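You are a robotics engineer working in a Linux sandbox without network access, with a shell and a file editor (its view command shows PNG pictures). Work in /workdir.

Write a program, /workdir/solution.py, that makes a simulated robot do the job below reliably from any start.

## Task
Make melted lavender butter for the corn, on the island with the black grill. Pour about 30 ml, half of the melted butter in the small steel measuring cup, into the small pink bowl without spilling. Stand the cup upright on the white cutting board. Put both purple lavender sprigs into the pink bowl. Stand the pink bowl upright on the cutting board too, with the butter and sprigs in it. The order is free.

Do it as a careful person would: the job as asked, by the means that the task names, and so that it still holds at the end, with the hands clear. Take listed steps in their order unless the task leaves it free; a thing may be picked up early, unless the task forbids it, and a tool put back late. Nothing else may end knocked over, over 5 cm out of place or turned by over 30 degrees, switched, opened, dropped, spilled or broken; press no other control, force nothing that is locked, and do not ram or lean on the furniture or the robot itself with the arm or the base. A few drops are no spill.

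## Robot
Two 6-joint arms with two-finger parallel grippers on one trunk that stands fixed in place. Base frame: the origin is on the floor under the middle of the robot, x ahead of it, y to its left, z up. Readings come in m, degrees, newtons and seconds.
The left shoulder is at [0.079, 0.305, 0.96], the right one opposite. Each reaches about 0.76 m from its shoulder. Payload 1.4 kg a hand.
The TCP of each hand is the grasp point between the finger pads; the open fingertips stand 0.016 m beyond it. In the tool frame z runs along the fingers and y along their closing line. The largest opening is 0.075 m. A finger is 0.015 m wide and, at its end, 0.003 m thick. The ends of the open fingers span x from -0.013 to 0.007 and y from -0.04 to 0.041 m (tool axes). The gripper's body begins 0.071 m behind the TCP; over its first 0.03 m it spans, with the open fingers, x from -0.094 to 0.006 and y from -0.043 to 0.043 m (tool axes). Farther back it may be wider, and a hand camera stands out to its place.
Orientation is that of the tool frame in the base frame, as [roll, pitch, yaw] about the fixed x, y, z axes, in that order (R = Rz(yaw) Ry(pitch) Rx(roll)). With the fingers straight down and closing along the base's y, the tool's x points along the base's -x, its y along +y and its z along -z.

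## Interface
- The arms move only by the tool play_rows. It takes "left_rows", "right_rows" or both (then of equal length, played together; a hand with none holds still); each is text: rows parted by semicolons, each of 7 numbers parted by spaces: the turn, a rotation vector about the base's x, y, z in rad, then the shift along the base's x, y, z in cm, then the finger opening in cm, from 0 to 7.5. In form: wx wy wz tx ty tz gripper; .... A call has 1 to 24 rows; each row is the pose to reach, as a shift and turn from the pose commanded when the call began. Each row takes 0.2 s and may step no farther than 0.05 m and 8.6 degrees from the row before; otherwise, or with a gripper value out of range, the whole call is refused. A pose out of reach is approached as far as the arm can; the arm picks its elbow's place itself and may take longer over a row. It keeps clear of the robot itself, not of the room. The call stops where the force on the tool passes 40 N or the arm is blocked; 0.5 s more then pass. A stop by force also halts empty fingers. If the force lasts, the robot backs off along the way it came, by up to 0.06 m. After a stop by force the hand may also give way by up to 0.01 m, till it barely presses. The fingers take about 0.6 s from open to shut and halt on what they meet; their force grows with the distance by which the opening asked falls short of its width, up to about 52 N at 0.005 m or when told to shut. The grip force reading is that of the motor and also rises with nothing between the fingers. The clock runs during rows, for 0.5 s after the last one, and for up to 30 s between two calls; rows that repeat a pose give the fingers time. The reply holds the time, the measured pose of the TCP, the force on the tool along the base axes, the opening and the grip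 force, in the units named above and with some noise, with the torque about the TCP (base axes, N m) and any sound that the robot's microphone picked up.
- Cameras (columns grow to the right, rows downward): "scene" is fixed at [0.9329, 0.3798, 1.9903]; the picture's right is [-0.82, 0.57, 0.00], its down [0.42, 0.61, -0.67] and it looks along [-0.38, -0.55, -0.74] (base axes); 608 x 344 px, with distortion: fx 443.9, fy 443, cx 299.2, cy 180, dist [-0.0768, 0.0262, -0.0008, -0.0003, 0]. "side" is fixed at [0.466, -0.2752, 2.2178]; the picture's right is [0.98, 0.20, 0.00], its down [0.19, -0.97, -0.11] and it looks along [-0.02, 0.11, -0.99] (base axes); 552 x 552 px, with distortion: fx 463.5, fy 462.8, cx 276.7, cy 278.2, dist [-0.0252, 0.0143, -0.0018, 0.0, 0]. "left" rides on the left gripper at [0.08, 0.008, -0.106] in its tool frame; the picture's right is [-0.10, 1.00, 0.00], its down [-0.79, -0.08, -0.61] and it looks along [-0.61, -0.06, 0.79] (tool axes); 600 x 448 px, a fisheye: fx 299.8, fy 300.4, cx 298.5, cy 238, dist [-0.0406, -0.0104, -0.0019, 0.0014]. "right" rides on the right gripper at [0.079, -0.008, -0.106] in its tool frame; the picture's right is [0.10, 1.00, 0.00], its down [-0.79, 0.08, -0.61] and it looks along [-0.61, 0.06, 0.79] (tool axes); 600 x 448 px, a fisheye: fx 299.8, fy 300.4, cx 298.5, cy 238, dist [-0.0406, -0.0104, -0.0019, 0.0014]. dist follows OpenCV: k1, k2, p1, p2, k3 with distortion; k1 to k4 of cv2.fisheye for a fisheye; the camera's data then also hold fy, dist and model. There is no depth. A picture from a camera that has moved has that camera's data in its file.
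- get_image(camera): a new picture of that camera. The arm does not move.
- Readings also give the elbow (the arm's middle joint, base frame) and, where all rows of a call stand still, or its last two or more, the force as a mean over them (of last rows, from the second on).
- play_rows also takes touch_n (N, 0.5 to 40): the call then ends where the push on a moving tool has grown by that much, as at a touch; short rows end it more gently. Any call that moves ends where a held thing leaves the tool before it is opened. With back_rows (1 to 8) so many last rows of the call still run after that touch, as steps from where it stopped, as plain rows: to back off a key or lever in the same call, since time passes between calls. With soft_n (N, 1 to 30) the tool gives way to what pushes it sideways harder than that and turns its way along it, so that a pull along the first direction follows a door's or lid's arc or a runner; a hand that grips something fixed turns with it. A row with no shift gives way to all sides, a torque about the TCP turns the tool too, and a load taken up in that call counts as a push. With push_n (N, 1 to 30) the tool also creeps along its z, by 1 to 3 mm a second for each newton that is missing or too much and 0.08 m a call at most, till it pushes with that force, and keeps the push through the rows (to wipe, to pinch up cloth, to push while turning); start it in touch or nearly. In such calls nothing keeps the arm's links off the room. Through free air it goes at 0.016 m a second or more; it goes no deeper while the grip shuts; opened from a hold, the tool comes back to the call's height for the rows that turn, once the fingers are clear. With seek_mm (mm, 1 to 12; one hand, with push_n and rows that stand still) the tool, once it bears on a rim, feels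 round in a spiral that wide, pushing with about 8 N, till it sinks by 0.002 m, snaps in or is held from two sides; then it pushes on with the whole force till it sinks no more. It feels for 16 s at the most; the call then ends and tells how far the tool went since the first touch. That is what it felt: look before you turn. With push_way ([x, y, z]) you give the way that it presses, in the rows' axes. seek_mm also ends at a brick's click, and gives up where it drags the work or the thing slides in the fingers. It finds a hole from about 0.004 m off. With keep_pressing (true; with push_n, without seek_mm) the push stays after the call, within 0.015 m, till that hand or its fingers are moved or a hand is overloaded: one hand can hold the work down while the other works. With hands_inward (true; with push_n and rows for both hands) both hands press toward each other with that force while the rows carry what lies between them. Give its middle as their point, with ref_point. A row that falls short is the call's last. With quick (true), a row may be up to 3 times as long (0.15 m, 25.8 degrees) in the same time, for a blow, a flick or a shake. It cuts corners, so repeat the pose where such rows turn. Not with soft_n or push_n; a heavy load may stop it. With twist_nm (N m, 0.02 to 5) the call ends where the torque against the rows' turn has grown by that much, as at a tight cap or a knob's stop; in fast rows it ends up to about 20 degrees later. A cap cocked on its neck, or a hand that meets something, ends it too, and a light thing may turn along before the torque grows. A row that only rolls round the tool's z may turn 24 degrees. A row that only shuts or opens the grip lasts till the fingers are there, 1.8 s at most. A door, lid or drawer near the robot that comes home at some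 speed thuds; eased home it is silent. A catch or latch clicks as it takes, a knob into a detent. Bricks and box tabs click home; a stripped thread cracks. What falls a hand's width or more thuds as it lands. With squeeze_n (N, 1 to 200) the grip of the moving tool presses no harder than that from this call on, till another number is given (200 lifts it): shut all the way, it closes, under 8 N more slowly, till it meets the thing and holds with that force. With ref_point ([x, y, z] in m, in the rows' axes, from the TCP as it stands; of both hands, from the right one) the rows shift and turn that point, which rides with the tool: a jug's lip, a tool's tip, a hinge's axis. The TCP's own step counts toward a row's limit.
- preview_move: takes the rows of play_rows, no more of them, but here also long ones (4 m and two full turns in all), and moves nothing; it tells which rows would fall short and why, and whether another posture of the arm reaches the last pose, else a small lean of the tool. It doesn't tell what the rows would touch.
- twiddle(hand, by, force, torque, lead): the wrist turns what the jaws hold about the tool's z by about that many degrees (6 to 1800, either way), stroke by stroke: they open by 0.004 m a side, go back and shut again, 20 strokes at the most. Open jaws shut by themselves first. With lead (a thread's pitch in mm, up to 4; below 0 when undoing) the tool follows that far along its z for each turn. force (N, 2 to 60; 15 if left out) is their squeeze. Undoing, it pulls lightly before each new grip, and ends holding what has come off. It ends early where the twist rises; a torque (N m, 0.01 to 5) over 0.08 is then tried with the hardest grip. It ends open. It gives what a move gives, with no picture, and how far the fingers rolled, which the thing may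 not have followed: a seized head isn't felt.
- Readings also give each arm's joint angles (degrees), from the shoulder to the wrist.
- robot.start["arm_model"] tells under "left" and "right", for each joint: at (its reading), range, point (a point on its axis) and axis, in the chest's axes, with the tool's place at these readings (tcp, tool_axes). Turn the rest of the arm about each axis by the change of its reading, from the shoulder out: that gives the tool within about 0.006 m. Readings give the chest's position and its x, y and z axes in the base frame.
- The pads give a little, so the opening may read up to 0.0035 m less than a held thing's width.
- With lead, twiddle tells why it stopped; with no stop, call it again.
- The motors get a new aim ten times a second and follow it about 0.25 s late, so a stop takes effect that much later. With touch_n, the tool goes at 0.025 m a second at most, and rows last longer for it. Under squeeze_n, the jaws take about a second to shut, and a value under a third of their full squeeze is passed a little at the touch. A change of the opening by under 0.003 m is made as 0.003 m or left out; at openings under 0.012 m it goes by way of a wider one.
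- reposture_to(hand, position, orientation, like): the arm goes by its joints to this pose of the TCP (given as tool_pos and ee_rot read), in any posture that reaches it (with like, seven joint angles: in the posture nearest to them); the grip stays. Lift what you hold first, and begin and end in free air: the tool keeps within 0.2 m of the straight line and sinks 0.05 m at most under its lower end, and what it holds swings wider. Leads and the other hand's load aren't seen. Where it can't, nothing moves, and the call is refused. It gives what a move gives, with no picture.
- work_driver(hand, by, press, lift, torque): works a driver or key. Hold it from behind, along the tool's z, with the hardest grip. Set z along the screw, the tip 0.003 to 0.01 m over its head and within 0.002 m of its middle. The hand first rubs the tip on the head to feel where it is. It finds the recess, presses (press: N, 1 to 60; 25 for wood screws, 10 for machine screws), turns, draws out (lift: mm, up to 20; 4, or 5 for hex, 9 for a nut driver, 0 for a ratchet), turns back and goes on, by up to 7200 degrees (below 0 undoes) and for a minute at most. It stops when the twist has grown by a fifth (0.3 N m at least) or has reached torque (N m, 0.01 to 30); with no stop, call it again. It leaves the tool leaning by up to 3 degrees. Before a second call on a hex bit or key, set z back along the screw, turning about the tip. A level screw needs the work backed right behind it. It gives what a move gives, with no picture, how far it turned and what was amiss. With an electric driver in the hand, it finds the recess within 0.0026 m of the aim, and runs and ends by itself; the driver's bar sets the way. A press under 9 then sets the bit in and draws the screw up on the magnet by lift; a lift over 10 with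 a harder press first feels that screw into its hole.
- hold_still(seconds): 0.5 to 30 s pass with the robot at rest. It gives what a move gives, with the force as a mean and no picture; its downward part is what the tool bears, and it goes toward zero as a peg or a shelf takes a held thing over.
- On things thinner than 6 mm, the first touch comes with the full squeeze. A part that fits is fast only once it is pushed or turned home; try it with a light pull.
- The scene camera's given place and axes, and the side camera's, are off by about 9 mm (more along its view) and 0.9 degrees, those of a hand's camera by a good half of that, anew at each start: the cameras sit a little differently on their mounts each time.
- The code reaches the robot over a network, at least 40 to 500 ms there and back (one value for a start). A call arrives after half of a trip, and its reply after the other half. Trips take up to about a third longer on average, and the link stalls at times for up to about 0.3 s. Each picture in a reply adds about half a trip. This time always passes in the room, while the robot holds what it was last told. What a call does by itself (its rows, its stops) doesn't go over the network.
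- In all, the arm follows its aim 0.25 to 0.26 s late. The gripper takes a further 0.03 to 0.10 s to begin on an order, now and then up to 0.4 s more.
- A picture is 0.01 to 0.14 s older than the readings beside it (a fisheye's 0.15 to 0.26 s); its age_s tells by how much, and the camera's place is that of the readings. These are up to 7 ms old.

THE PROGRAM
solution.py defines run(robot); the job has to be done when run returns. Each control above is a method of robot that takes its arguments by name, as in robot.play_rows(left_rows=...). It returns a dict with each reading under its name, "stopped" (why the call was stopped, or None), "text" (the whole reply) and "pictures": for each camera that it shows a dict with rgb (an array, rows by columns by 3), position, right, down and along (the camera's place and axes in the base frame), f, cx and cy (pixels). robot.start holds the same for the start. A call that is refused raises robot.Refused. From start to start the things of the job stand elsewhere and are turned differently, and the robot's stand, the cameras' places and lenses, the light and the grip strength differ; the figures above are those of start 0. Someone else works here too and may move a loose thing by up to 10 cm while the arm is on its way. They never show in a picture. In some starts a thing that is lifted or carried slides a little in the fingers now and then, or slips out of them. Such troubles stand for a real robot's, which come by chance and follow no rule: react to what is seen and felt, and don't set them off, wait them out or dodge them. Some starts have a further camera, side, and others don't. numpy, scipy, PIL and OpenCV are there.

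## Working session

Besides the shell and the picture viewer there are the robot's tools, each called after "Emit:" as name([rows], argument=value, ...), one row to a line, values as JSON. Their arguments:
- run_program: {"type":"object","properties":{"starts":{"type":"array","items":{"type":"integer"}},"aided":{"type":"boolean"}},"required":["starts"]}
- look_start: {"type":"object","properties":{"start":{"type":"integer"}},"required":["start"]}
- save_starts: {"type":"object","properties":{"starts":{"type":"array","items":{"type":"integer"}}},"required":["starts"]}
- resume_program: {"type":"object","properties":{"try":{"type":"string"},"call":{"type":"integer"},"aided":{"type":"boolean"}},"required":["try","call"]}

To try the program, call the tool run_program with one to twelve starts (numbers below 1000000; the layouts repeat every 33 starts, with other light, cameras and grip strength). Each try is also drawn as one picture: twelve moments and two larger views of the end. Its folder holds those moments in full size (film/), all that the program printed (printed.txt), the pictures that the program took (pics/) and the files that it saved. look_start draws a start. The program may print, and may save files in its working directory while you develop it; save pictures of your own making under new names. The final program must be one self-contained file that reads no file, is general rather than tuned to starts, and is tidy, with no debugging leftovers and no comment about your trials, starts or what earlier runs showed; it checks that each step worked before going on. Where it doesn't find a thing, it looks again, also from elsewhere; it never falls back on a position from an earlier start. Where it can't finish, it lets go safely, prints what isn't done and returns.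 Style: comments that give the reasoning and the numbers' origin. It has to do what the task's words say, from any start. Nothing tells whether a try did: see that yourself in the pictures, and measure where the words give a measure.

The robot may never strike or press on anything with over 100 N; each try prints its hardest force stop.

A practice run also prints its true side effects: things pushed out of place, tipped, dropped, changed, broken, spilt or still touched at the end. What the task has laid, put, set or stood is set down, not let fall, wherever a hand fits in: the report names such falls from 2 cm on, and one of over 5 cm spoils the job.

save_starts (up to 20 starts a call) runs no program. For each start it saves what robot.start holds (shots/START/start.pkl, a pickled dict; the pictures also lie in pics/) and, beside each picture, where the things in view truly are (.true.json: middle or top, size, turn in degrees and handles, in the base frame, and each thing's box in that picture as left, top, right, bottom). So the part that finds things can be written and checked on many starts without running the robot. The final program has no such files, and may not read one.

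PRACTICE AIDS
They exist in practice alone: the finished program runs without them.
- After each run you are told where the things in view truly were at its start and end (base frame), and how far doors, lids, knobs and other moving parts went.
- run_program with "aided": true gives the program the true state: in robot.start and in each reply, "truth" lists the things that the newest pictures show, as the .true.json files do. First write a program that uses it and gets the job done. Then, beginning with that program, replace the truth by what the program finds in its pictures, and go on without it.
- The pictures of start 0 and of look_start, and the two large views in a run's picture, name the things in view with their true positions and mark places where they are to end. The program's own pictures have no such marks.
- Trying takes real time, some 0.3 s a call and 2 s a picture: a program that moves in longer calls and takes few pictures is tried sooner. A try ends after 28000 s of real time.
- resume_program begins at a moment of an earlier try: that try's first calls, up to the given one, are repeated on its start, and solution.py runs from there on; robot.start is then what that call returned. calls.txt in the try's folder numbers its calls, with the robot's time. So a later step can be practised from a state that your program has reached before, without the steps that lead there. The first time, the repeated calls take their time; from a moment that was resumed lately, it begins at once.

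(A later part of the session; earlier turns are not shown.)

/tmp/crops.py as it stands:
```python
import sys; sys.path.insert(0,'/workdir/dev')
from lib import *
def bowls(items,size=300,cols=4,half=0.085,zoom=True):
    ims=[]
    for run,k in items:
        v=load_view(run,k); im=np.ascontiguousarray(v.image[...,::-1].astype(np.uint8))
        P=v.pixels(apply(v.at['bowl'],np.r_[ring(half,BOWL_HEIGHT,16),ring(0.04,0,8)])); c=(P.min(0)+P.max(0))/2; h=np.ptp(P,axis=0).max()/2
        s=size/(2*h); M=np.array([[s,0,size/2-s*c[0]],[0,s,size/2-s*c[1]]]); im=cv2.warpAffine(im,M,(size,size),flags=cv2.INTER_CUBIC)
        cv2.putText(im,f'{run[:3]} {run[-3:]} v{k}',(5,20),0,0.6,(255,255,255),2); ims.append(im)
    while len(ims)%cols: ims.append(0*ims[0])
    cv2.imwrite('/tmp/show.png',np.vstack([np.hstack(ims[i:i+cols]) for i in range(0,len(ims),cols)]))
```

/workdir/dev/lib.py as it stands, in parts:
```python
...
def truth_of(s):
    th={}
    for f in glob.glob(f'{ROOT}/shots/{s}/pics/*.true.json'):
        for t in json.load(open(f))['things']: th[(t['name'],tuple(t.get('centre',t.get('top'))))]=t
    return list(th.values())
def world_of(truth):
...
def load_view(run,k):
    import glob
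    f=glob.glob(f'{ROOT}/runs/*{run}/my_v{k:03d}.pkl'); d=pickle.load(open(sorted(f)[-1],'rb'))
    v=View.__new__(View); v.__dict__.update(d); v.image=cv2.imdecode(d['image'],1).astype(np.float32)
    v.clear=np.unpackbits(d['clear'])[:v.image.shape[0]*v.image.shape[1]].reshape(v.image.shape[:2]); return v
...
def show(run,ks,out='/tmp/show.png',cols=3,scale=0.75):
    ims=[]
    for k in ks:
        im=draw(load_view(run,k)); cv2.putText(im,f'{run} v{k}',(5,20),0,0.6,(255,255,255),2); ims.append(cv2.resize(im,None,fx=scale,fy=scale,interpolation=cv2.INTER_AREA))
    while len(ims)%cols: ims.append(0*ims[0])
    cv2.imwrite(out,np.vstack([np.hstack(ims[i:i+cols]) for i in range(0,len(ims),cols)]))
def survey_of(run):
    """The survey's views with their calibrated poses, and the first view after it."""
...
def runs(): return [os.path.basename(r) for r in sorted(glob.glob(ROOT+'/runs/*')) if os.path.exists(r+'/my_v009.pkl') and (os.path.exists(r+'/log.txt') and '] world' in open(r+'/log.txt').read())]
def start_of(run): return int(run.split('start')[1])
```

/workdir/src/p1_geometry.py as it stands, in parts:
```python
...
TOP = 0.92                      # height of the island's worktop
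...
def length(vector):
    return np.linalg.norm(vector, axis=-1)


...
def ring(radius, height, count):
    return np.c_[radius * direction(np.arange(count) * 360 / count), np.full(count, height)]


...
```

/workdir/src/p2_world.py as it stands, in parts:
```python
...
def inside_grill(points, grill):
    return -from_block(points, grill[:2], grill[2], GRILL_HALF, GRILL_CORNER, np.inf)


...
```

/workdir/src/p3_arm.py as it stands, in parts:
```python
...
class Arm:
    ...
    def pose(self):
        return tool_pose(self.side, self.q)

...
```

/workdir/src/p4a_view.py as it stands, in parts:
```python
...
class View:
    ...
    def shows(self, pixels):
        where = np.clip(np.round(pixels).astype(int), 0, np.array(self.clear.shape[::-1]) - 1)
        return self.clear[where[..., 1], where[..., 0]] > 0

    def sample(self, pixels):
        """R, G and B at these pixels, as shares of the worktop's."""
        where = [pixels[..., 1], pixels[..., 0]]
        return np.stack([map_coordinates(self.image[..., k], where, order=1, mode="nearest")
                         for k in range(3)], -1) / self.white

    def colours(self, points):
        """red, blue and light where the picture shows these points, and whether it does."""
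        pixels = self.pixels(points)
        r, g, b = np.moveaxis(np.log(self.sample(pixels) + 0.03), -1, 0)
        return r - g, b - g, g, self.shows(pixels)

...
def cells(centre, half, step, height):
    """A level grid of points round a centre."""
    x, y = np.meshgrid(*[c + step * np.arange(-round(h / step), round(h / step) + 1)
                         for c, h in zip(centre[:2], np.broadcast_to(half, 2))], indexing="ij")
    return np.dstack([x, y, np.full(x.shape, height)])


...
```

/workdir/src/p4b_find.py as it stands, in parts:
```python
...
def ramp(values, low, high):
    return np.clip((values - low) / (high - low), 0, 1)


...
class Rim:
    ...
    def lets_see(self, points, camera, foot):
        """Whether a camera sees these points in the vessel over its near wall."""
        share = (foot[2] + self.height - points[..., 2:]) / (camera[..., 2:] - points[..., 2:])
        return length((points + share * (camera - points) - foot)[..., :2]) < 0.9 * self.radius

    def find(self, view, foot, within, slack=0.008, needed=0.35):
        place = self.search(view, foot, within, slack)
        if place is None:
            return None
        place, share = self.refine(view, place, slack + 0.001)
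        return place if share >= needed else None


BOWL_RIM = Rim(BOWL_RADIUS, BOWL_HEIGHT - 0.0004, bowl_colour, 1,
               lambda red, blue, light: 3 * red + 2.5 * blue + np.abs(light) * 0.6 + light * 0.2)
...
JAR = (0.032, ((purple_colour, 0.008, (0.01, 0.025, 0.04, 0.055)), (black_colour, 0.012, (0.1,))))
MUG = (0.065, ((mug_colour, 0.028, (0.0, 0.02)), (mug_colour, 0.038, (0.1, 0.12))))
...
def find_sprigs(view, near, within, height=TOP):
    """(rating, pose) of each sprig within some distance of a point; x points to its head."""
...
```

```bash
cd /workdir/dev; cat > p1tmp.py <<'EOF'
from lib import *
import lib,glob,warnings,pickle
warnings.simplefilter('ignore')
lib.debug=lambda *a: None
def rate(views, near, within, look):
    points, parts = cells(near, within, 0.008, TOP), []
    for colour, radius, heights in look[1]:
        samples = points[:, :, None] + np.concatenate([ring(radius, z, 4) for z in heights])
        total = count = 0
        for view in views:
            *colours, seen = view.colours(samples)
            total, count = total + (seen * colour(*colours)).mean(-1), count + seen.mean(-1)
        parts.append((total / (count + 0.3),count))
    return points,parts
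for run in runs():
    views,after=survey_of(run); w=world_of(truth_of(start_of(run)%33)); s=run
    for look,off in ((JAR,(-0.191,-0.207)),(MUG,(-0.1,-0.344))):
        P,parts=rate(views,after.board,0.45,look); r=parts[0][0]*parts[1][0]
        t=after.board[:2]+off; d=length(P[...,:2]-t); k=np.unravel_index(np.argmax(r*(d<0.05)),r.shape)
        wgt=np.maximum(r-0.6*r[k],0)*(d<0.06); c=(P[...,:2]*wgt[...,None]).sum((0,1))/max(wgt.sum(),1e-9)
        s+=' | r %.2f (%.2f %.2f n %.1f %.1f) rival %.2f err %s %s'%(r[k],parts[0][0][k],parts[1][0][k],parts[0][1][k],parts[1][1][k],(r*(d>0.09)*(inside_grill(P,after.grill)<-0.1)).max(),((P[k][:2]-t)*1000).round(),((c-t)*1000).round())
    print(s)
EOF
python3 p1tmp.py
```

```text
013_start100 | r 0.76 (0.83 0.91 n 5.3 3.5) rival 0.04 err [-1. -1.] [ 4. -5.] | r 0.53 (0.75 0.71 n 3.0 3.0) rival 0.18 err [12. -8.] [ 16. -17.]
013_start101 | r 0.59 (0.79 0.75 n 2.0 1.0) rival 0.02 err [-9. -1.] [-4.  1.] | r 0.44 (0.73 0.61 n 2.0 1.2) rival 0.07 err [4. 8.] [ 8. -1.]
013_start102 | r 0.77 (0.81 0.94 n 4.8 5.0) rival 0.10 err [-1. -1.] [ 1. -5.] | r 0.38 (0.60 0.62 n 3.4 3.6) rival 0.27 err [ 12. -32.] [ 10. -23.]
013_start103 | r 0.86 (0.91 0.94 n 5.0 5.0) rival 0.04 err [ 7. -1.] [ 8. -9.] | r 0.39 (0.59 0.66 n 5.0 6.0) rival 0.19 err [  4. -16.] [ 16. -20.]
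013_start104 | r 0.77 (0.91 0.85 n 4.8 2.0) rival 0.03 err [-1.  7.] [-2.  1.] | r 0.50 (0.71 0.70 n 2.8 2.6) rival 0.20 err [-4. -8.] [  9. -20.]
013_start105 | r 0.45 (0.65 0.69 n 2.1 1.8) rival 0.03 err [-1. -1.] [3. 1.] | r 0.22 (0.31 0.70 n 2.5 1.0) rival 0.06 err [4. 8.] [13. -1.]
017_start101 | r 0.57 (0.78 0.73 n 2.0 1.5) rival 0.02 err [-9. -1.] [-4.  1.] | r 0.45 (0.74 0.61 n 2.0 1.2) rival 0.08 err [4. 8.] [ 4. -2.]
017_start105 | r 0.49 (0.71 0.69 n 2.1 2.0) rival 0.03 err [-1. -1.] [1. 3.] | r 0.27 (0.39 0.69 n 2.5 1.0) rival 0.06 err [12.  8.] [11.  3.]
017_start115 | r 0.83 (0.90 0.92 n 3.8 3.5) rival 0.05 err [ 7. -1.] [ 6. -8.] | r 0.46 (0.72 0.63 n 3.9 5.6) rival 0.21 err [ 4. -8.] [  8. -14.]
017_start117 | r 0.19 (0.46 0.41 n 1.0 1.0) rival 0.01 err [-1. -9.] [-1. -6.] | r 0.41 (0.61 0.68 n 1.0 0.6) rival 0.11 err [28. -8.] [ 24. -10.]
017_start125 | r 0.41 (0.53 0.77 n 1.4 1.0) rival 0.02 err [-9. -9.] [-9. -7.] | r 0.47 (0.62 0.75 n 1.0 1.0) rival 0.14 err [20. -0.] [19. -3.]
024_start133 | r 0.77 (0.83 0.93 n 3.4 4.0) rival 0.04 err [-1. -1.] [ 5. -6.] | r 0.53 (0.71 0.76 n 3.0 2.6) rival 0.20 err [-4. -8.] [ 13. -23.]
024_start136 | r 0.78 (0.84 0.93 n 5.5 4.0) rival 0.10 err [ 7. -9.] [ 7. -9.] | r 0.51 (0.70 0.74 n 4.4 4.6) rival 0.31 err [ 12. -32.] [ 18. -28.]
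024_start139 | r 0.69 (0.84 0.82 n 3.9 4.0) rival 0.07 err [-1. -1.] [ 5. -5.] | r 0.41 (0.69 0.59 n 2.8 2.8) rival 0.17 err [12. -8.] [ 20. -17.]
024_start142 | r 0.37 (0.65 0.58 n 2.2 1.0) rival 0.04 err [-1. -9.] [-1. -9.] | r 0.59 (0.78 0.75 n 1.9 1.0) rival 0.15 err [12. -8.] [ 13. -14.]
024_start145 | r 0.84 (0.93 0.91 n 3.8 3.0) rival 0.11 err [ 7. -1.] [ 4. -5.] | r 0.28 (0.62 0.44 n 4.0 3.2) rival 0.14 err [ 28. -32.] [ 14. -23.]
024_start148 | r 0.84 (0.90 0.94 n 4.6 4.8) rival 0.04 err [-1. -1.] [ 3. -3.] | r 0.35 (0.49 0.73 n 4.2 4.5) rival 0.20 err [-4. -8.] [  9. -19.]
024_start151 | r 0.86 (0.91 0.94 n 4.0 4.5) rival 0.05 err [-1. -1.] [ 2. -3.] | r 0.43 (0.66 0.65 n 4.2 5.0) rival 0.15 err [ 4. -8.] [  9. -20.]
024_start154 | r 0.86 (0.91 0.95 n 7.4 6.0) rival 0.13 err [ 7. -1.] [  6. -11.] | r 0.33 (0.62 0.54 n 6.0 4.5) rival 0.18 err [ 28. -40.] [ 15. -26.]
```

```bash
cd /workdir/dev; python3 -c "
import sys; sys.path.insert(0,'/tmp')
from crops import *
bowls([('017_start101',40),('017_start101',41),('017_start105',41),('017_start105',42),('017_start115',38),('017_start115',39),('017_start117',34),('017_start117',35),('017_start125',38),('017_start125',39),('013_start104',33),('012_start0',32),('013_start100',37),('013_start101',37),('013_start103',33)],256,5)"
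```

```text
(no output)
```

View /tmp/show.png

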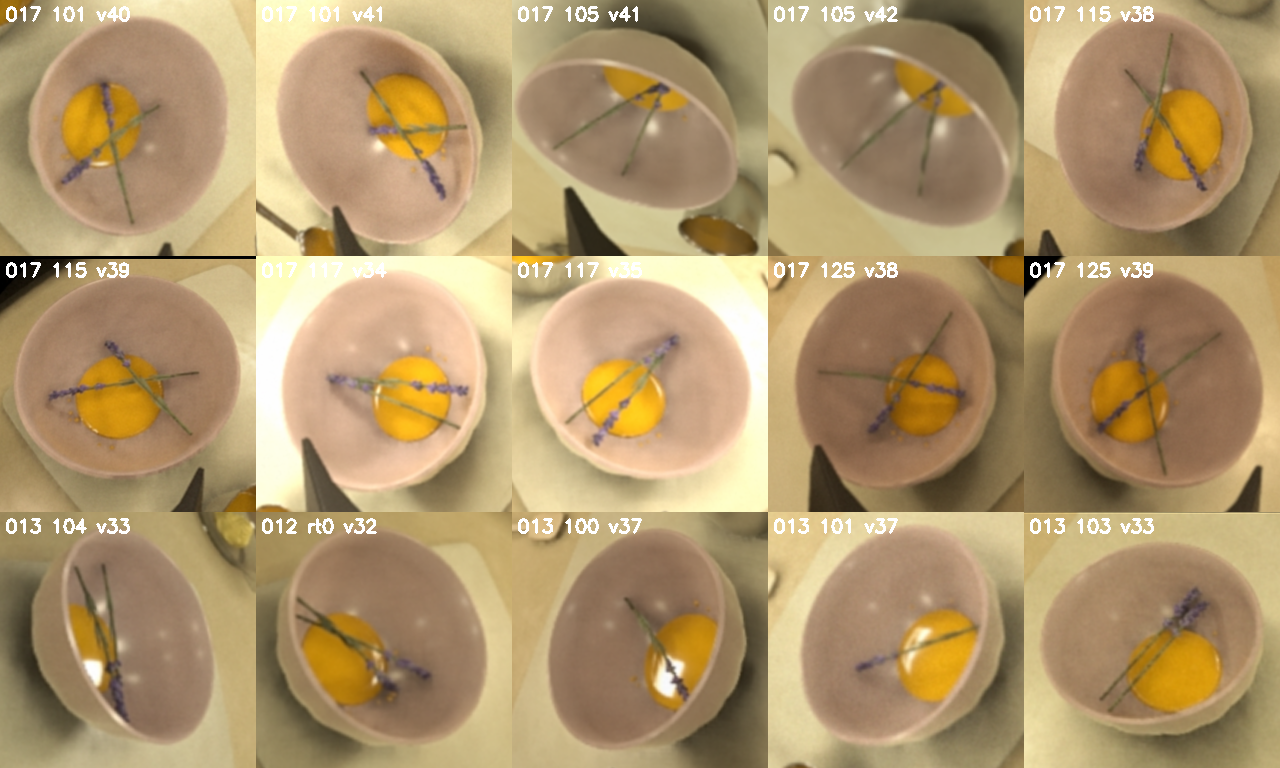

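```bash
cd /workdir/dev; cat > p1tmp.py <<'EOF'
from lib import *
import lib,glob,warnings,pickle
warnings.simplefilter('ignore')
lib.debug=lambda *a: None
def count(view,foot,dbg=None):
    points = cells(foot, 0.08, 0.001, foot[2] + 0.03)
    pixels = view.pixels(points)
    inside = view.shows(pixels) & BOWL_RIM.lets_see(points, view.pose[:3, 3], foot)
    red = np.log(view.sample(pixels)[..., 0] + 0.03).astype(np.float32)
    red = np.minimum(red, cv2.medianBlur((np.clip(red+2,0,3)*80).astype(np.uint8),21)/80-2+0.05).astype(np.float32)
    dark = cv2.morphologyEx(red, cv2.MORPH_BLACKHAT, np.ones((11, 11))) * inside
    ink = np.maximum(dark-0.08,0).sum()
    thin = cv2.morphologyEx(red, cv2.MORPH_BLACKHAT, np.ones((11, 11))) * inside
    mark = ramp(thin,0.1,0.2).astype(np.float32); m0=mark.copy()
    res=[]; n=len(mark); mid=(n-1)/2
    for _ in range(3):
        best=(0,)
        for yaw in range(0,180,2):
            M=cv2.getRotationMatrix2D((mid,mid),yaw,1); m=cv2.blur(cv2.warpAffine(mark,M,(n,n)),(71,1))
            k=np.unravel_index(np.argmax(cv2.blur(m,(1,3))),m.shape)
            if m[k]>best[0]: best=(m[k],k,M)
        if len(best)==1: break
        res.append(round(float(best[0]),2))
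        strip=np.zeros((n,n),np.float32); strip[max(best[1][0]-3,0):best[1][0]+4]=1
        mark=mark*(1-cv2.warpAffine(strip,best[2],(n,n),flags=cv2.WARP_INVERSE_MAP))
    if dbg is not None: dbg.append(np.vstack([m0,mark]))
    return ink,res,inside.mean()
dbg=[]
for run,k,n in [('017_start101',40,2),('017_start101',41,2),('017_start101',39,2),('017_start105',41,2),('017_start105',42,2),('017_start115',38,2),('017_start115',39,2),('017_start115',37,2),('017_start117',34,2),('017_start117',35,2),('017_start117',33,2),('017_start125',38,2),('017_start125',39,2),('013_start104',33,2),('012_start0',32,2),('013_start103',33,2),('013_start100',37,1),('013_start100',28,1),('013_start100',31,1),('013_start101',37,1),('013_start101',30,1),('013_start105',26,1),('017_start115',24,0),('017_start115',22,0),('024_start133',27,0),('024_start142',23,0),('024_start148',26,0)]:
    v=load_view(run,k); foot=BOWL_RIM.find(v,v.at['bowl'][:3,3],0.1,0.004,0.3)
    print(run,k,n,*count(v,foot,dbg))
dbg+= [0*dbg[0]]*(-len(dbg)%9)
cv2.imwrite('/tmp/show.png',cv2.resize(255*np.vstack([np.hstack(dbg[i:i+9]) for i in range(0,len(dbg),9)]),None,fx=0.8,fy=0.8))
EOF
python3 p1tmp.py
```

```text
017_start101 40 2 200.2637 [1.0, 0.82, 0.51] 0.6818409783573165
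017_start101 41 2 234.53084 [0.96, 0.85, 0.41] 0.6696500906600825
017_start101 39 2 217.11655 [0.97, 0.55, 0.41] 0.538520890397747
017_start105 41 2 102.19382 [0.94, 0.62, 0.17] 0.4780679757725396
017_start105 42 2 85.727516 [0.92, 0.83, 0.12] 0.4681918135874388
017_start115 38 2 202.39261 [1.0, 0.79, 0.38] 0.6828440260792408
017_start115 39 2 201.49536 [1.0, 0.84, 0.36] 0.7269009683268393
017_start115 37 2 176.94357 [0.93, 0.71, 0.26] 0.6372439334902202
017_start117 34 2 167.87468 [0.86, 0.67, 0.24] 0.6679526252845184
017_start117 35 2 133.02863 [0.87, 0.87, 0.11] 0.6763627946452683
017_start117 33 2 127.01281 [0.84, 0.57, 0.24] 0.6028702596350449
017_start125 38 2 196.16833 [0.96, 0.9, 0.58] 0.6955750163959724
017_start125 39 2 212.21207 [0.96, 0.83, 0.29] 0.6670267350796651
013_start104 33 2 216.86353 [0.96, 0.95, 0.34] 0.5119015470082173
012_start0 32 2 228.2577 [0.9, 0.69, 0.32] 0.6023301570155473
013_start103 33 2 87.01014 [0.72, 0.58, 0.25] 0.5976235484742101
013_start100 37 1 106.999374 [0.72, 0.38, 0.09] 0.5764052312796574
013_start100 28 1 199.45547 [1.0, 0.48, 0.3] 0.616681455190772
013_start100 31 1 235.31293 [1.0, 0.55, 0.34] 0.5946915628255083
013_start101 37 1 78.08804 [0.83, 0.13, 0.04] 0.5980864935766367
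013_start101 30 1 104.27718 [0.98, 0.28, 0.02] 0.6113190077543305
013_start105 26 1 1.0054269 [0.01] 0.6091971760348752
017_start115 24 0 6.181431 [0.05, 0.04, 0.03] 0.6273291925465838
017_start115 22 0 1.4841797 [0.02, 0.0] 0.683847073801165
024_start133 27 0 9.721698 [0.19, 0.08, 0.01] 0.6429150109949462
024_start142 23 0 1.9105202 [0.03] 0.6708074534161491
024_start148 26 0 2.562187 [0.02, 0.01, 0.0] 0.6737780178233864[ WARN:0@9.429] global loadsave.cpp:1063 imwrite_ Unsupported depth image for selected encoder is fallbacked to CV_8U.
```

View /tmp/show.png

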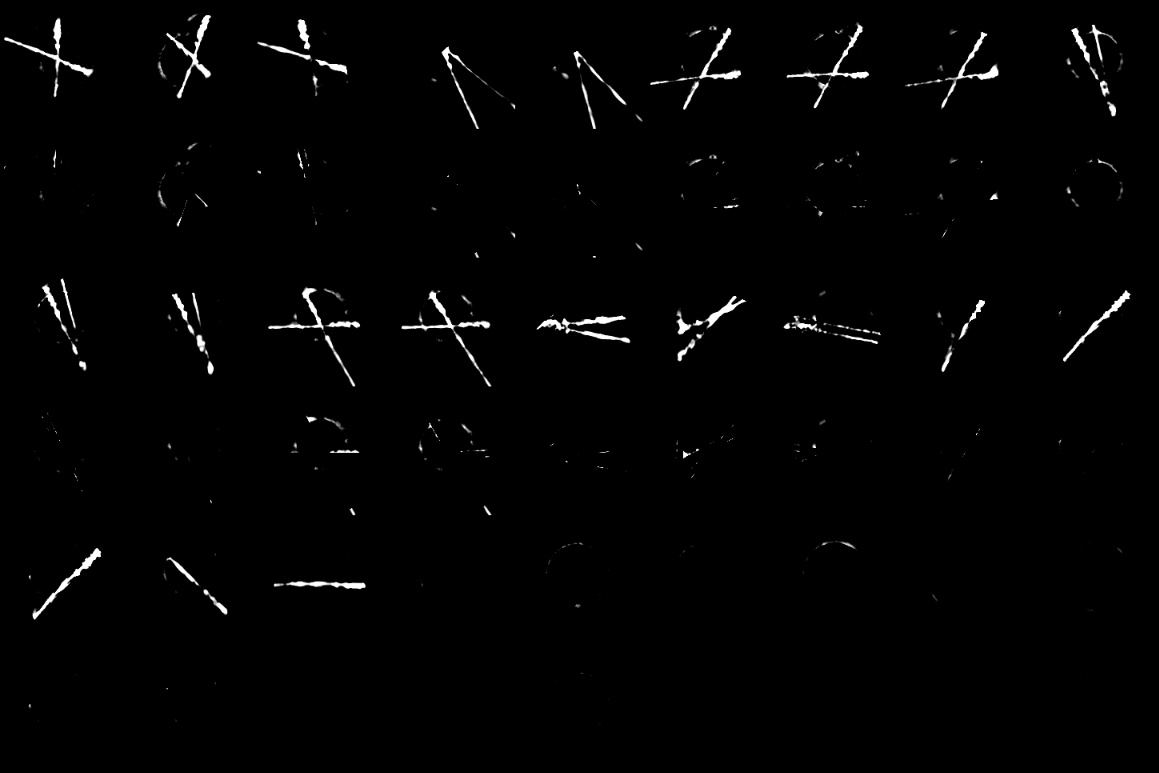

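```bash
cd /workdir/dev; sed -i 's/best\[1\]\[0\]-3,0):best\[1\]\[0\]+4/best[1][0]-5,0):best[1][0]+6/' p1tmp.py; python3 p1tmp.py 2>/dev/null | awk '{print $3,$5,$6,$7}' | tr '\n' ';'; echo; cat > p1tmp.py <<'EOF'
from lib import *
data={133:(33,[(49.7,0),(51.7,29.1),(54.6,33.4),(57.3,32.9),(59.3,34.1),(62.5,36.5),(64.4,36.85)]),
136:(24,[(52,29.4),(59.4,None)]),142:(25,[(44.8,0),(47.2,24.7),(49.3,28.8),(52.1,31.4),(54.3,33.4),(57.1,34.85)]),
145:(26,[(44.6,0),(47.1,20.8),(49.2,29),(52.2,31.4),(54.3,33.5),(57.35,34.8)]),148:(37,[(44.6,0),(46.9,24.5),(49.3,30.8),(51.7,32.8),(54.6,34.3),(56.9,35),(59.9,36.6),(61.7,36.7),(64.35,38.2)]),
151:(32,[(47.2,0),(49.7,25.9),(52.1,31.5),(54.3,32.5),(57.2,34.4),(59.4,34.8),(62.1,36.9)]),154:(24,[(46.9,0),(49.5,22.1),(51.9,30.7),(54.6,33.1),(56.7,32.9),(59.65,34)]),
125:(18.5,[(46.1,11),(50,30.6),(54.2,33.6)])}
def kept(tilt,R,H):
    x=np.linspace(-R,R,201); w=2*np.sqrt(R*R-x*x)
    return 1e6*(np.clip(H-(R-x)*np.tan(np.radians(np.asarray(tilt,float)))[...,None],0,None)*w).sum(-1)*(x[1]-x[0])
T=np.arange(30,80,0.1)
for R,H in ((0.035,0.047),(0.035,0.051),(0.036,0.052),(0.037,0.052)):
    K=kept(T,R,H); print(R,H,'onset',np.interp(-60,-K,T).round(1),'30ml',np.interp(-30,-K,T).round(1))
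    rows=[];es=[]
    for s,(V,ser) in data.items():
        e=np.interp(V-60,-K,T)-ser[-1][0]; es.append(e)
        rows+=[(r,60-np.interp(t+e,T,K)) for t,r in ser if r is not None]
    print(' e',np.round(es,1)); rows.sort(); print(' ',' '.join('%.1f:%.1f'%r for r in rows))
EOF
python3 p1tmp.py
```

```text
2 [1.0, 0.77, 0.28];2 [0.96, 0.78, 0.18];2 [0.97, 0.55, 0.16];2 [0.94, 0.62, 0.16];2 [0.92, 0.83, 0.12];2 [1.0, 0.74, 0.19];2 [1.0, 0.79, 0.1];2 [0.93, 0.65, 0.12];2 [0.86, 0.67, 0.15];2 [0.87, 0.87, 0.09];2 [0.84, 0.56, 0.06];2 [0.96, 0.9, 0.27];2 [0.96, 0.78, 0.17];2 [0.96, 0.95, 0.23];2 [0.9, 0.62, 0.26];2 [0.72, 0.58, 0.13];1 [0.72, 0.09, 0.0];1 [1.0, 0.18, 0.03];1 [1.0, 0.46, 0.06];1 [0.83, 0.04, 0.01];1 [0.98, 0.01, 0.0];1 [0.01] 0.6091971760348752 ;0 [0.05, 0.04, 0.03];0 [0.02, 0.0] 0.683847073801165;0 [0.19, 0.08, 0.01];0 [0.03] 0.6708074534161491 ;0 [0.02, 0.01, 0.0];
0.035 0.047 onset 43.7 30ml 58.1
 e [-4.4 -4.8 -2.  -1.6 -1.6 -2.8 -5.1 -2.5]
  0.0:-5.1 0.0:-2.3 0.0:-2.0 0.0:-1.9 0.0:2.0 0.0:4.1 11.0:-0.2 20.8:4.5 22.1:1.9 24.5:4.1 24.7:4.0 25.9:8.1 28.8:9.1 29.0:9.6 29.1:9.0 29.4:8.7 30.6:9.4 30.7:7.9 30.8:9.9 31.4:15.3 31.4:16.2 31.5:13.6 32.5:18.2 32.8:15.2 32.9:18.4 32.9:20.8 33.1:14.0 33.4:15.4 33.4:19.8 33.5:20.4 33.6:18.5 34.0:24.0 34.1:24.6 34.3:21.0 34.4:23.7 34.8:26.0 34.8:27.6 34.9:25.0 35.0:25.3 36.5:30.0 36.6:30.3 36.7:33.1 36.9:33.0 36.9:32.0 38.2:37.0
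0.035 0.051 onset 47.9 30ml 61.6
 e [-1.1 -1.1  1.7  2.   1.5  0.6 -1.3  1.4]
  0.0:-6.5 0.0:-4.9 0.0:-3.7 0.0:-3.5 0.0:-0.1 0.0:2.1 11.0:-1.0 20.8:3.3 22.1:0.8 24.5:1.5 24.7:2.8 25.9:6.4 28.8:8.1 29.0:8.6 29.1:7.2 29.4:7.9 30.6:9.0 30.7:7.0 30.8:7.6 31.4:14.7 31.4:15.5 31.5:12.2 32.5:17.1 32.8:13.3 32.9:18.0 32.9:19.9 33.1:13.4 33.4:14.0 33.4:19.4 33.5:20.0 33.6:18.5 34.0:24.0 34.1:23.9 34.3:19.6 34.4:23.1 34.8:26.0 34.8:27.3 34.9:25.0 35.0:24.2 36.5:29.8 36.6:29.7 36.7:32.8 36.9:33.0 36.9:32.0 38.2:37.0
0.036 0.052 onset 49.3 30ml 62.7
 e [-0.   0.1  2.9  3.2  2.4  1.7 -0.2  2.6]
  0.0:-7.3 0.0:-6.4 0.0:-4.5 0.0:-4.3 0.0:-1.1 0.0:1.0 11.0:-1.5 20.8:2.6 22.1:0.1 24.5:0.2 24.7:2.2 25.9:5.6 28.8:7.7 29.0:8.1 29.1:6.3 29.4:7.4 30.6:8.8 30.7:6.5 30.8:6.6 31.4:14.4 31.4:15.2 31.5:11.6 32.5:16.6 32.8:12.4 32.9:17.8 32.9:19.4 33.1:13.1 33.4:13.4 33.4:19.3 33.5:19.8 33.6:18.5 34.0:24.0 34.1:23.6 34.3:19.0 34.4:22.8 34.8:26.0 34.8:27.1 34.9:25.0 35.0:23.7 36.5:29.7 36.6:29.5 36.7:32.6 36.9:33.0 36.9:32.0 38.2:37.0
0.037 0.052 onset 49.7 30ml 62.9
 e [0.2 0.4 3.2 3.4 2.7 1.9 0.1 3. ]
  0.0:-7.8 0.0:-7.0 0.0:-4.9 0.0:-4.7 0.0:-1.5 0.0:0.6 11.0:-1.8 20.8:2.4 22.1:-0.2 24.5:-0.3 24.7:1.9 25.9:5.3 28.8:7.5 29.0:7.9 29.1:6.0 29.4:7.2 30.6:8.7 30.7:6.3 30.8:6.2 31.4:14.3 31.4:15.1 31.5:11.3 32.5:16.5 32.8:12.1 32.9:17.8 32.9:19.3 33.1:13.0 33.4:13.2 33.4:19.2 33.5:19.8 33.6:18.5 34.0:24.0 34.1:23.5 34.3:18.8 34.4:22.7 34.8:26.0 34.8:27.1 34.9:25.0 35.0:23.6 36.5:29.6 36.6:29.4 36.7:32.6 36.9:33.0 36.9:32.0 38.2:37.0
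```

```bash
cd /workdir/dev; cat > p1tmp.py <<'EOF'
from lib import *
import lib,glob,warnings,pickle
warnings.simplefilter('ignore')
lib.debug=lambda *a: None
print('false sprigs')
for run,ks in (('017_start101',range(42,54)),('017_start115',range(40,52)),('017_start125',range(40,52)),('017_start117',range(36,70))):
    for k in ks:
        v=load_view(run,k); near=np.r_[v.board[0]-0.23,v.board[1]+0.05,TOP]
        f=[(round(r,2),p[:2,3].round(3)) for r,p in find_sprigs(v,near,0.4) if inside_grill(p[:3,3],v.grill)<0 and not BOWL_RIM.lets_see(p[:3,3],v.pose[:3,3],v.at['bowl'][:3,3])]
        if f: print(run,k,f)
print('true sprigs in surveys')
for run in runs():
    views,after=survey_of(run); s=run
    F=[find_sprigs(v,after.at['bowl'][:3,3],0.35) for v in views]
    for sp in after.sprigs:
        s+=' | '+' '.join('%.2f'%max([r for r,p in f if length(p[:2,3]-sp[:2,3])<0.02],default=0) for f in F).replace('0.00','-').replace('0.','.')
    s+=' | false '+str([(round(float(r),2),i) for i,f in enumerate(F) for r,p in f if min(length(p[:2,3]-sp[:2,3]) for sp in after.sprigs)>0.02 and inside_grill(p[:3,3],after.grill)<0])
    print(s)
EOF
timeout 560 python3 p1tmp.py
```

```text
false sprigs
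017_start117 45 [(np.float32(0.37), array([0.32 , 0.522]))]
true sprigs in surveys
013_start100 | .48 - .92 - .63 - - - - | .44 - .74 - .57 - - - - | false []
013_start101 | .53 - .45 - .60 - - - - | false []
013_start102 | .49 .64 - - - .69 .79 - .63 | .65 - - - .79 .62 .64 - .45 | false []
013_start103 | .53 .43 - .81 - .55 - - .50 | - - - - .58 .59 - - .46 | false []
013_start104 | .61 .77 - - - .70 - - .61 | - - - - - .70 - - - | false []
013_start105 | .32 - - - - .58 - - - | .47 - - - - .54 - - - | false []
017_start101 | .51 - .44 - .59 - - - - | false [(0.32, 1)]
017_start105 | .44 - - - - .57 - - - | .33 - - - - .58 - - - | false []
017_start115 | - - - - .67 - - - .66 | .35 - - .54 .56 .60 - - - | false []
017_start117 | .63 - .48 .64 .59 .42 .36 - - | - - .34 .71 .52 .41 - - - | false []
017_start125 | - - .58 - - - - - - | false []
024_start133 | .44 - - .71 .80 .43 - - .67 | .35 .76 .58 .60 .68 .63 - - .59 | false []
024_start136 | - - - .45 .51 - - - .57 | - - - .50 .48 - - - - | false []
024_start139 | - - .66 - - .60 - - - | - - .58 - - - - - - | false []
024_start142 | .45 - - - - - - - .49 | - - - - - - - - .43 | false []
024_start145 | .61 - .71 - .39 - - - .70 | false []
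024_start148 | .84 .57 - - - - .74 - .72 | .54 - - .46 - .59 .48 - .56 | false []
024_start151 | .44 - .70 - .76 .64 - - .63 | .38 - - - - .55 .45 - .63 | false []
024_start154 | - - - .58 .35 .47 - - .71 | .53 - - .50 .67 .35 - - - | false []
```

```bash
cd /workdir/dev; cat > p2tmp.py <<'EOF'
from lib import *
import lib,glob,warnings,pickle
warnings.simplefilter('ignore')
lib.debug=lambda *a: None
for run in runs():
    s=run+' '; n=len(glob.glob(f'../runs/{run}/my_v*')); rows=[]
    for k in range(9,min(n,32)):
        v=load_view(run,k)
        if v.load is None or 'cup' in v.at: continue
        r=[BOWL_RIM.find(v,v.at['bowl'][:3,3],0.13,sl,nd) for sl,nd in ((0.004,0.25),(0.012,0.2))]
        rows.append([np.full(3,np.nan) if f is None else 1000*(f-v.at['bowl'][:3,3]) for f in r])
    if rows:
        rows=np.array(rows); print(s,len(rows),'none',np.isnan(rows[:,:,0]).sum(0),'first',rows[0,1].round(),'sd',np.nanstd(rows[2:,0],0).round(1),np.nanstd(rows[2:,1],0).round(1),'mean',np.nanmean(rows[2:,0],0).round(),np.nanmean(rows[2:,1],0).round())
K=lambda tilt,R=0.035,H=0.047:(lambda x:1e6*(np.clip(H-(R-x)*np.tan(np.radians(tilt)),0,None)*2*np.sqrt(R*R-x*x)).sum()*(x[1]-x[0]))(np.linspace(-R,R,401))
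print([(t,round(60-K(t-3),1)) for t in (46,46.7,50,54,58,62,66,70,80,92.9)])
EOF
python3 p2tmp.py; grep -h "depths" ../runs/024*/log.txt | cut -c1-100
```

```text
013_start100  11 none [0 1] first [nan nan nan] sd [0.3 0.6 0.3] [0.3 0.6 0.3] mean [1. 2. 1.] [1. 2. 1.]
013_start101  12 none [0 0] first [11.  3.  1.] sd [0.3 0.2 0.4] [0.6 0.8 0.5] mean [-2. -2.  2.] [-2. -3.  3.]
013_start102  10 none [0 0] first [-1.  1.  3.] sd [0.2 0.3 0.3] [0.2 0.3 0.3] mean [ 1. -1.  1.] [ 1. -1.  1.]
013_start103  12 none [0 0] first [-1. -0.  0.] sd [0.7 1.2 0.9] [0.7 1.2 0.9] mean [-2. -1.  2.] [-2. -1.  2.]
013_start104  12 none [0 0] first [-2. -2.  2.] sd [0.2 0.4 0.3] [0.2 0.4 0.3] mean [ 2. -1.  1.] [ 2. -1.  1.]
013_start105  8 none [0 0] first [7. 8. 1.] sd [0.5 0.3 0.4] [0.5 0.3 0.4] mean [-0. -3.  2.] [-0. -3.  2.]
017_start101  13 none [0 0] first [7. 1. 3.] sd [0.2 0.2 0.3] [0.2 0.2 0.3] mean [-4. -4.  2.] [-4. -4.  2.]
017_start105  13 none [0 0] first [2. 2. 2.] sd [8.1 1.6 1.8] [8.  1.6 1.8] mean [ 1. -1.  1.] [ 1. -1.  1.]
017_start115  10 none [0 0] first [ 2. -1. -1.] sd [0.2 0.3 0.2] [0.2 0.3 0.2] mean [-0. -0. -1.] [-0. -0. -1.]
017_start117  9 none [0 0] first [ 4.  6. -0.] sd [0.9 0.8 0.4] [0.9 0.8 0.4] mean [ 2. -2.  1.] [ 2. -2.  1.]
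017_start125  10 none [0 0] first [7. 2. 4.] sd [0.3 0.3 0.3] [0.3 0.9 0.8] mean [-5. -1.  3.] [-6. -0.  3.]
024_start133  12 none [0 0] first [-1.  1.  2.] sd [0.4 0.2 0.4] [0.4 0.2 0.4] mean [ 2. -2.  1.] [ 2. -2.  1.]
024_start136  10 none [0 0] first [ 1. -0.  1.] sd [0.6 1.1 1.3] [0.6 1.1 1.3] mean [-1. -2.  1.] [-1. -2.  1.]
024_start139  2 none [0 0] first [11. 22.  4.] sd [nan nan nan] [nan nan nan] mean [nan nan nan] [nan nan nan]
024_start142  9 none [0 0] first [2. 3. 2.] sd [0.2 0.2 0.3] [0.2 0.2 0.3] mean [-4. -1.  1.] [-4. -1.  1.]
024_start145  9 none [0 0] first [-2. -1.  2.] sd [0.1 0.3 0.2] [0.1 0.3 0.2] mean [ 1. -0.  0.] [ 1. -0.  0.]
024_start148  12 none [0 0] first [10.  5. -2.] sd [0.3 0.2 0.4] [0.3 0.2 0.4] mean [-3.  1. -1.] [-3.  1. -1.]
024_start151  11 none [0 0] first [-0.  2.  3.] sd [1.2 1.4 1. ] [1.2 1.4 1. ] mean [-0. -1.  1.] [-0. -1.  1.]
024_start154  10 none [0 0] first [ 4.  3. -2.] sd [0.1 0.4 0.4] [0.1 0.4 0.4] mean [ 1. -2.  0.] [ 1. -2.  0.]
[(46, np.float64(-1.9)), (46.7, np.float64(-0.0)), (50, np.float64(8.2)), (54, np.float64(17.0)), (58, np.float64(24.7)), (62, np.float64(31.4)), (66, np.float64(37.3)), (70, np.float64(42.5)), (80, np.float64(52.8)), (92.9, np.float64(60.0))]
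[64s cpu 36 v9] depths 0.0208 [0.0165 0.0215 0.02   0.0215 0.02   0.019  0.0215 0.022 ]
[58s cpu 36 v9] depths 0.0205 [0.02   0.0205 0.0205 0.0215]
[65s cpu 37 v9] depths 0.0205 [0.02   0.0205 0.022  0.021  0.0195]
[57s cpu 37 v9] depths 0.021 [0.0195 0.022  0.021  0.021  0.0175 0.0215 0.0215]
[65s cpu 37 v9] depths 0.0205 [0.021  0.0205 0.02   0.02   0.021 ]
[59s cpu 35 v9] depths 0.021 [0.021  0.0185 0.0215 0.0215 0.0205 0.021  0.022  0.022  0.0205]
[69s cpu 36 v9] depths 0.0205 [0.018  0.0205 0.021  0.02   0.0205 0.022  0.021 ]
[58s cpu 39 v9] depths 0.021 [0.019  0.0205 0.021  0.0215 0.021  0.021 ]
```

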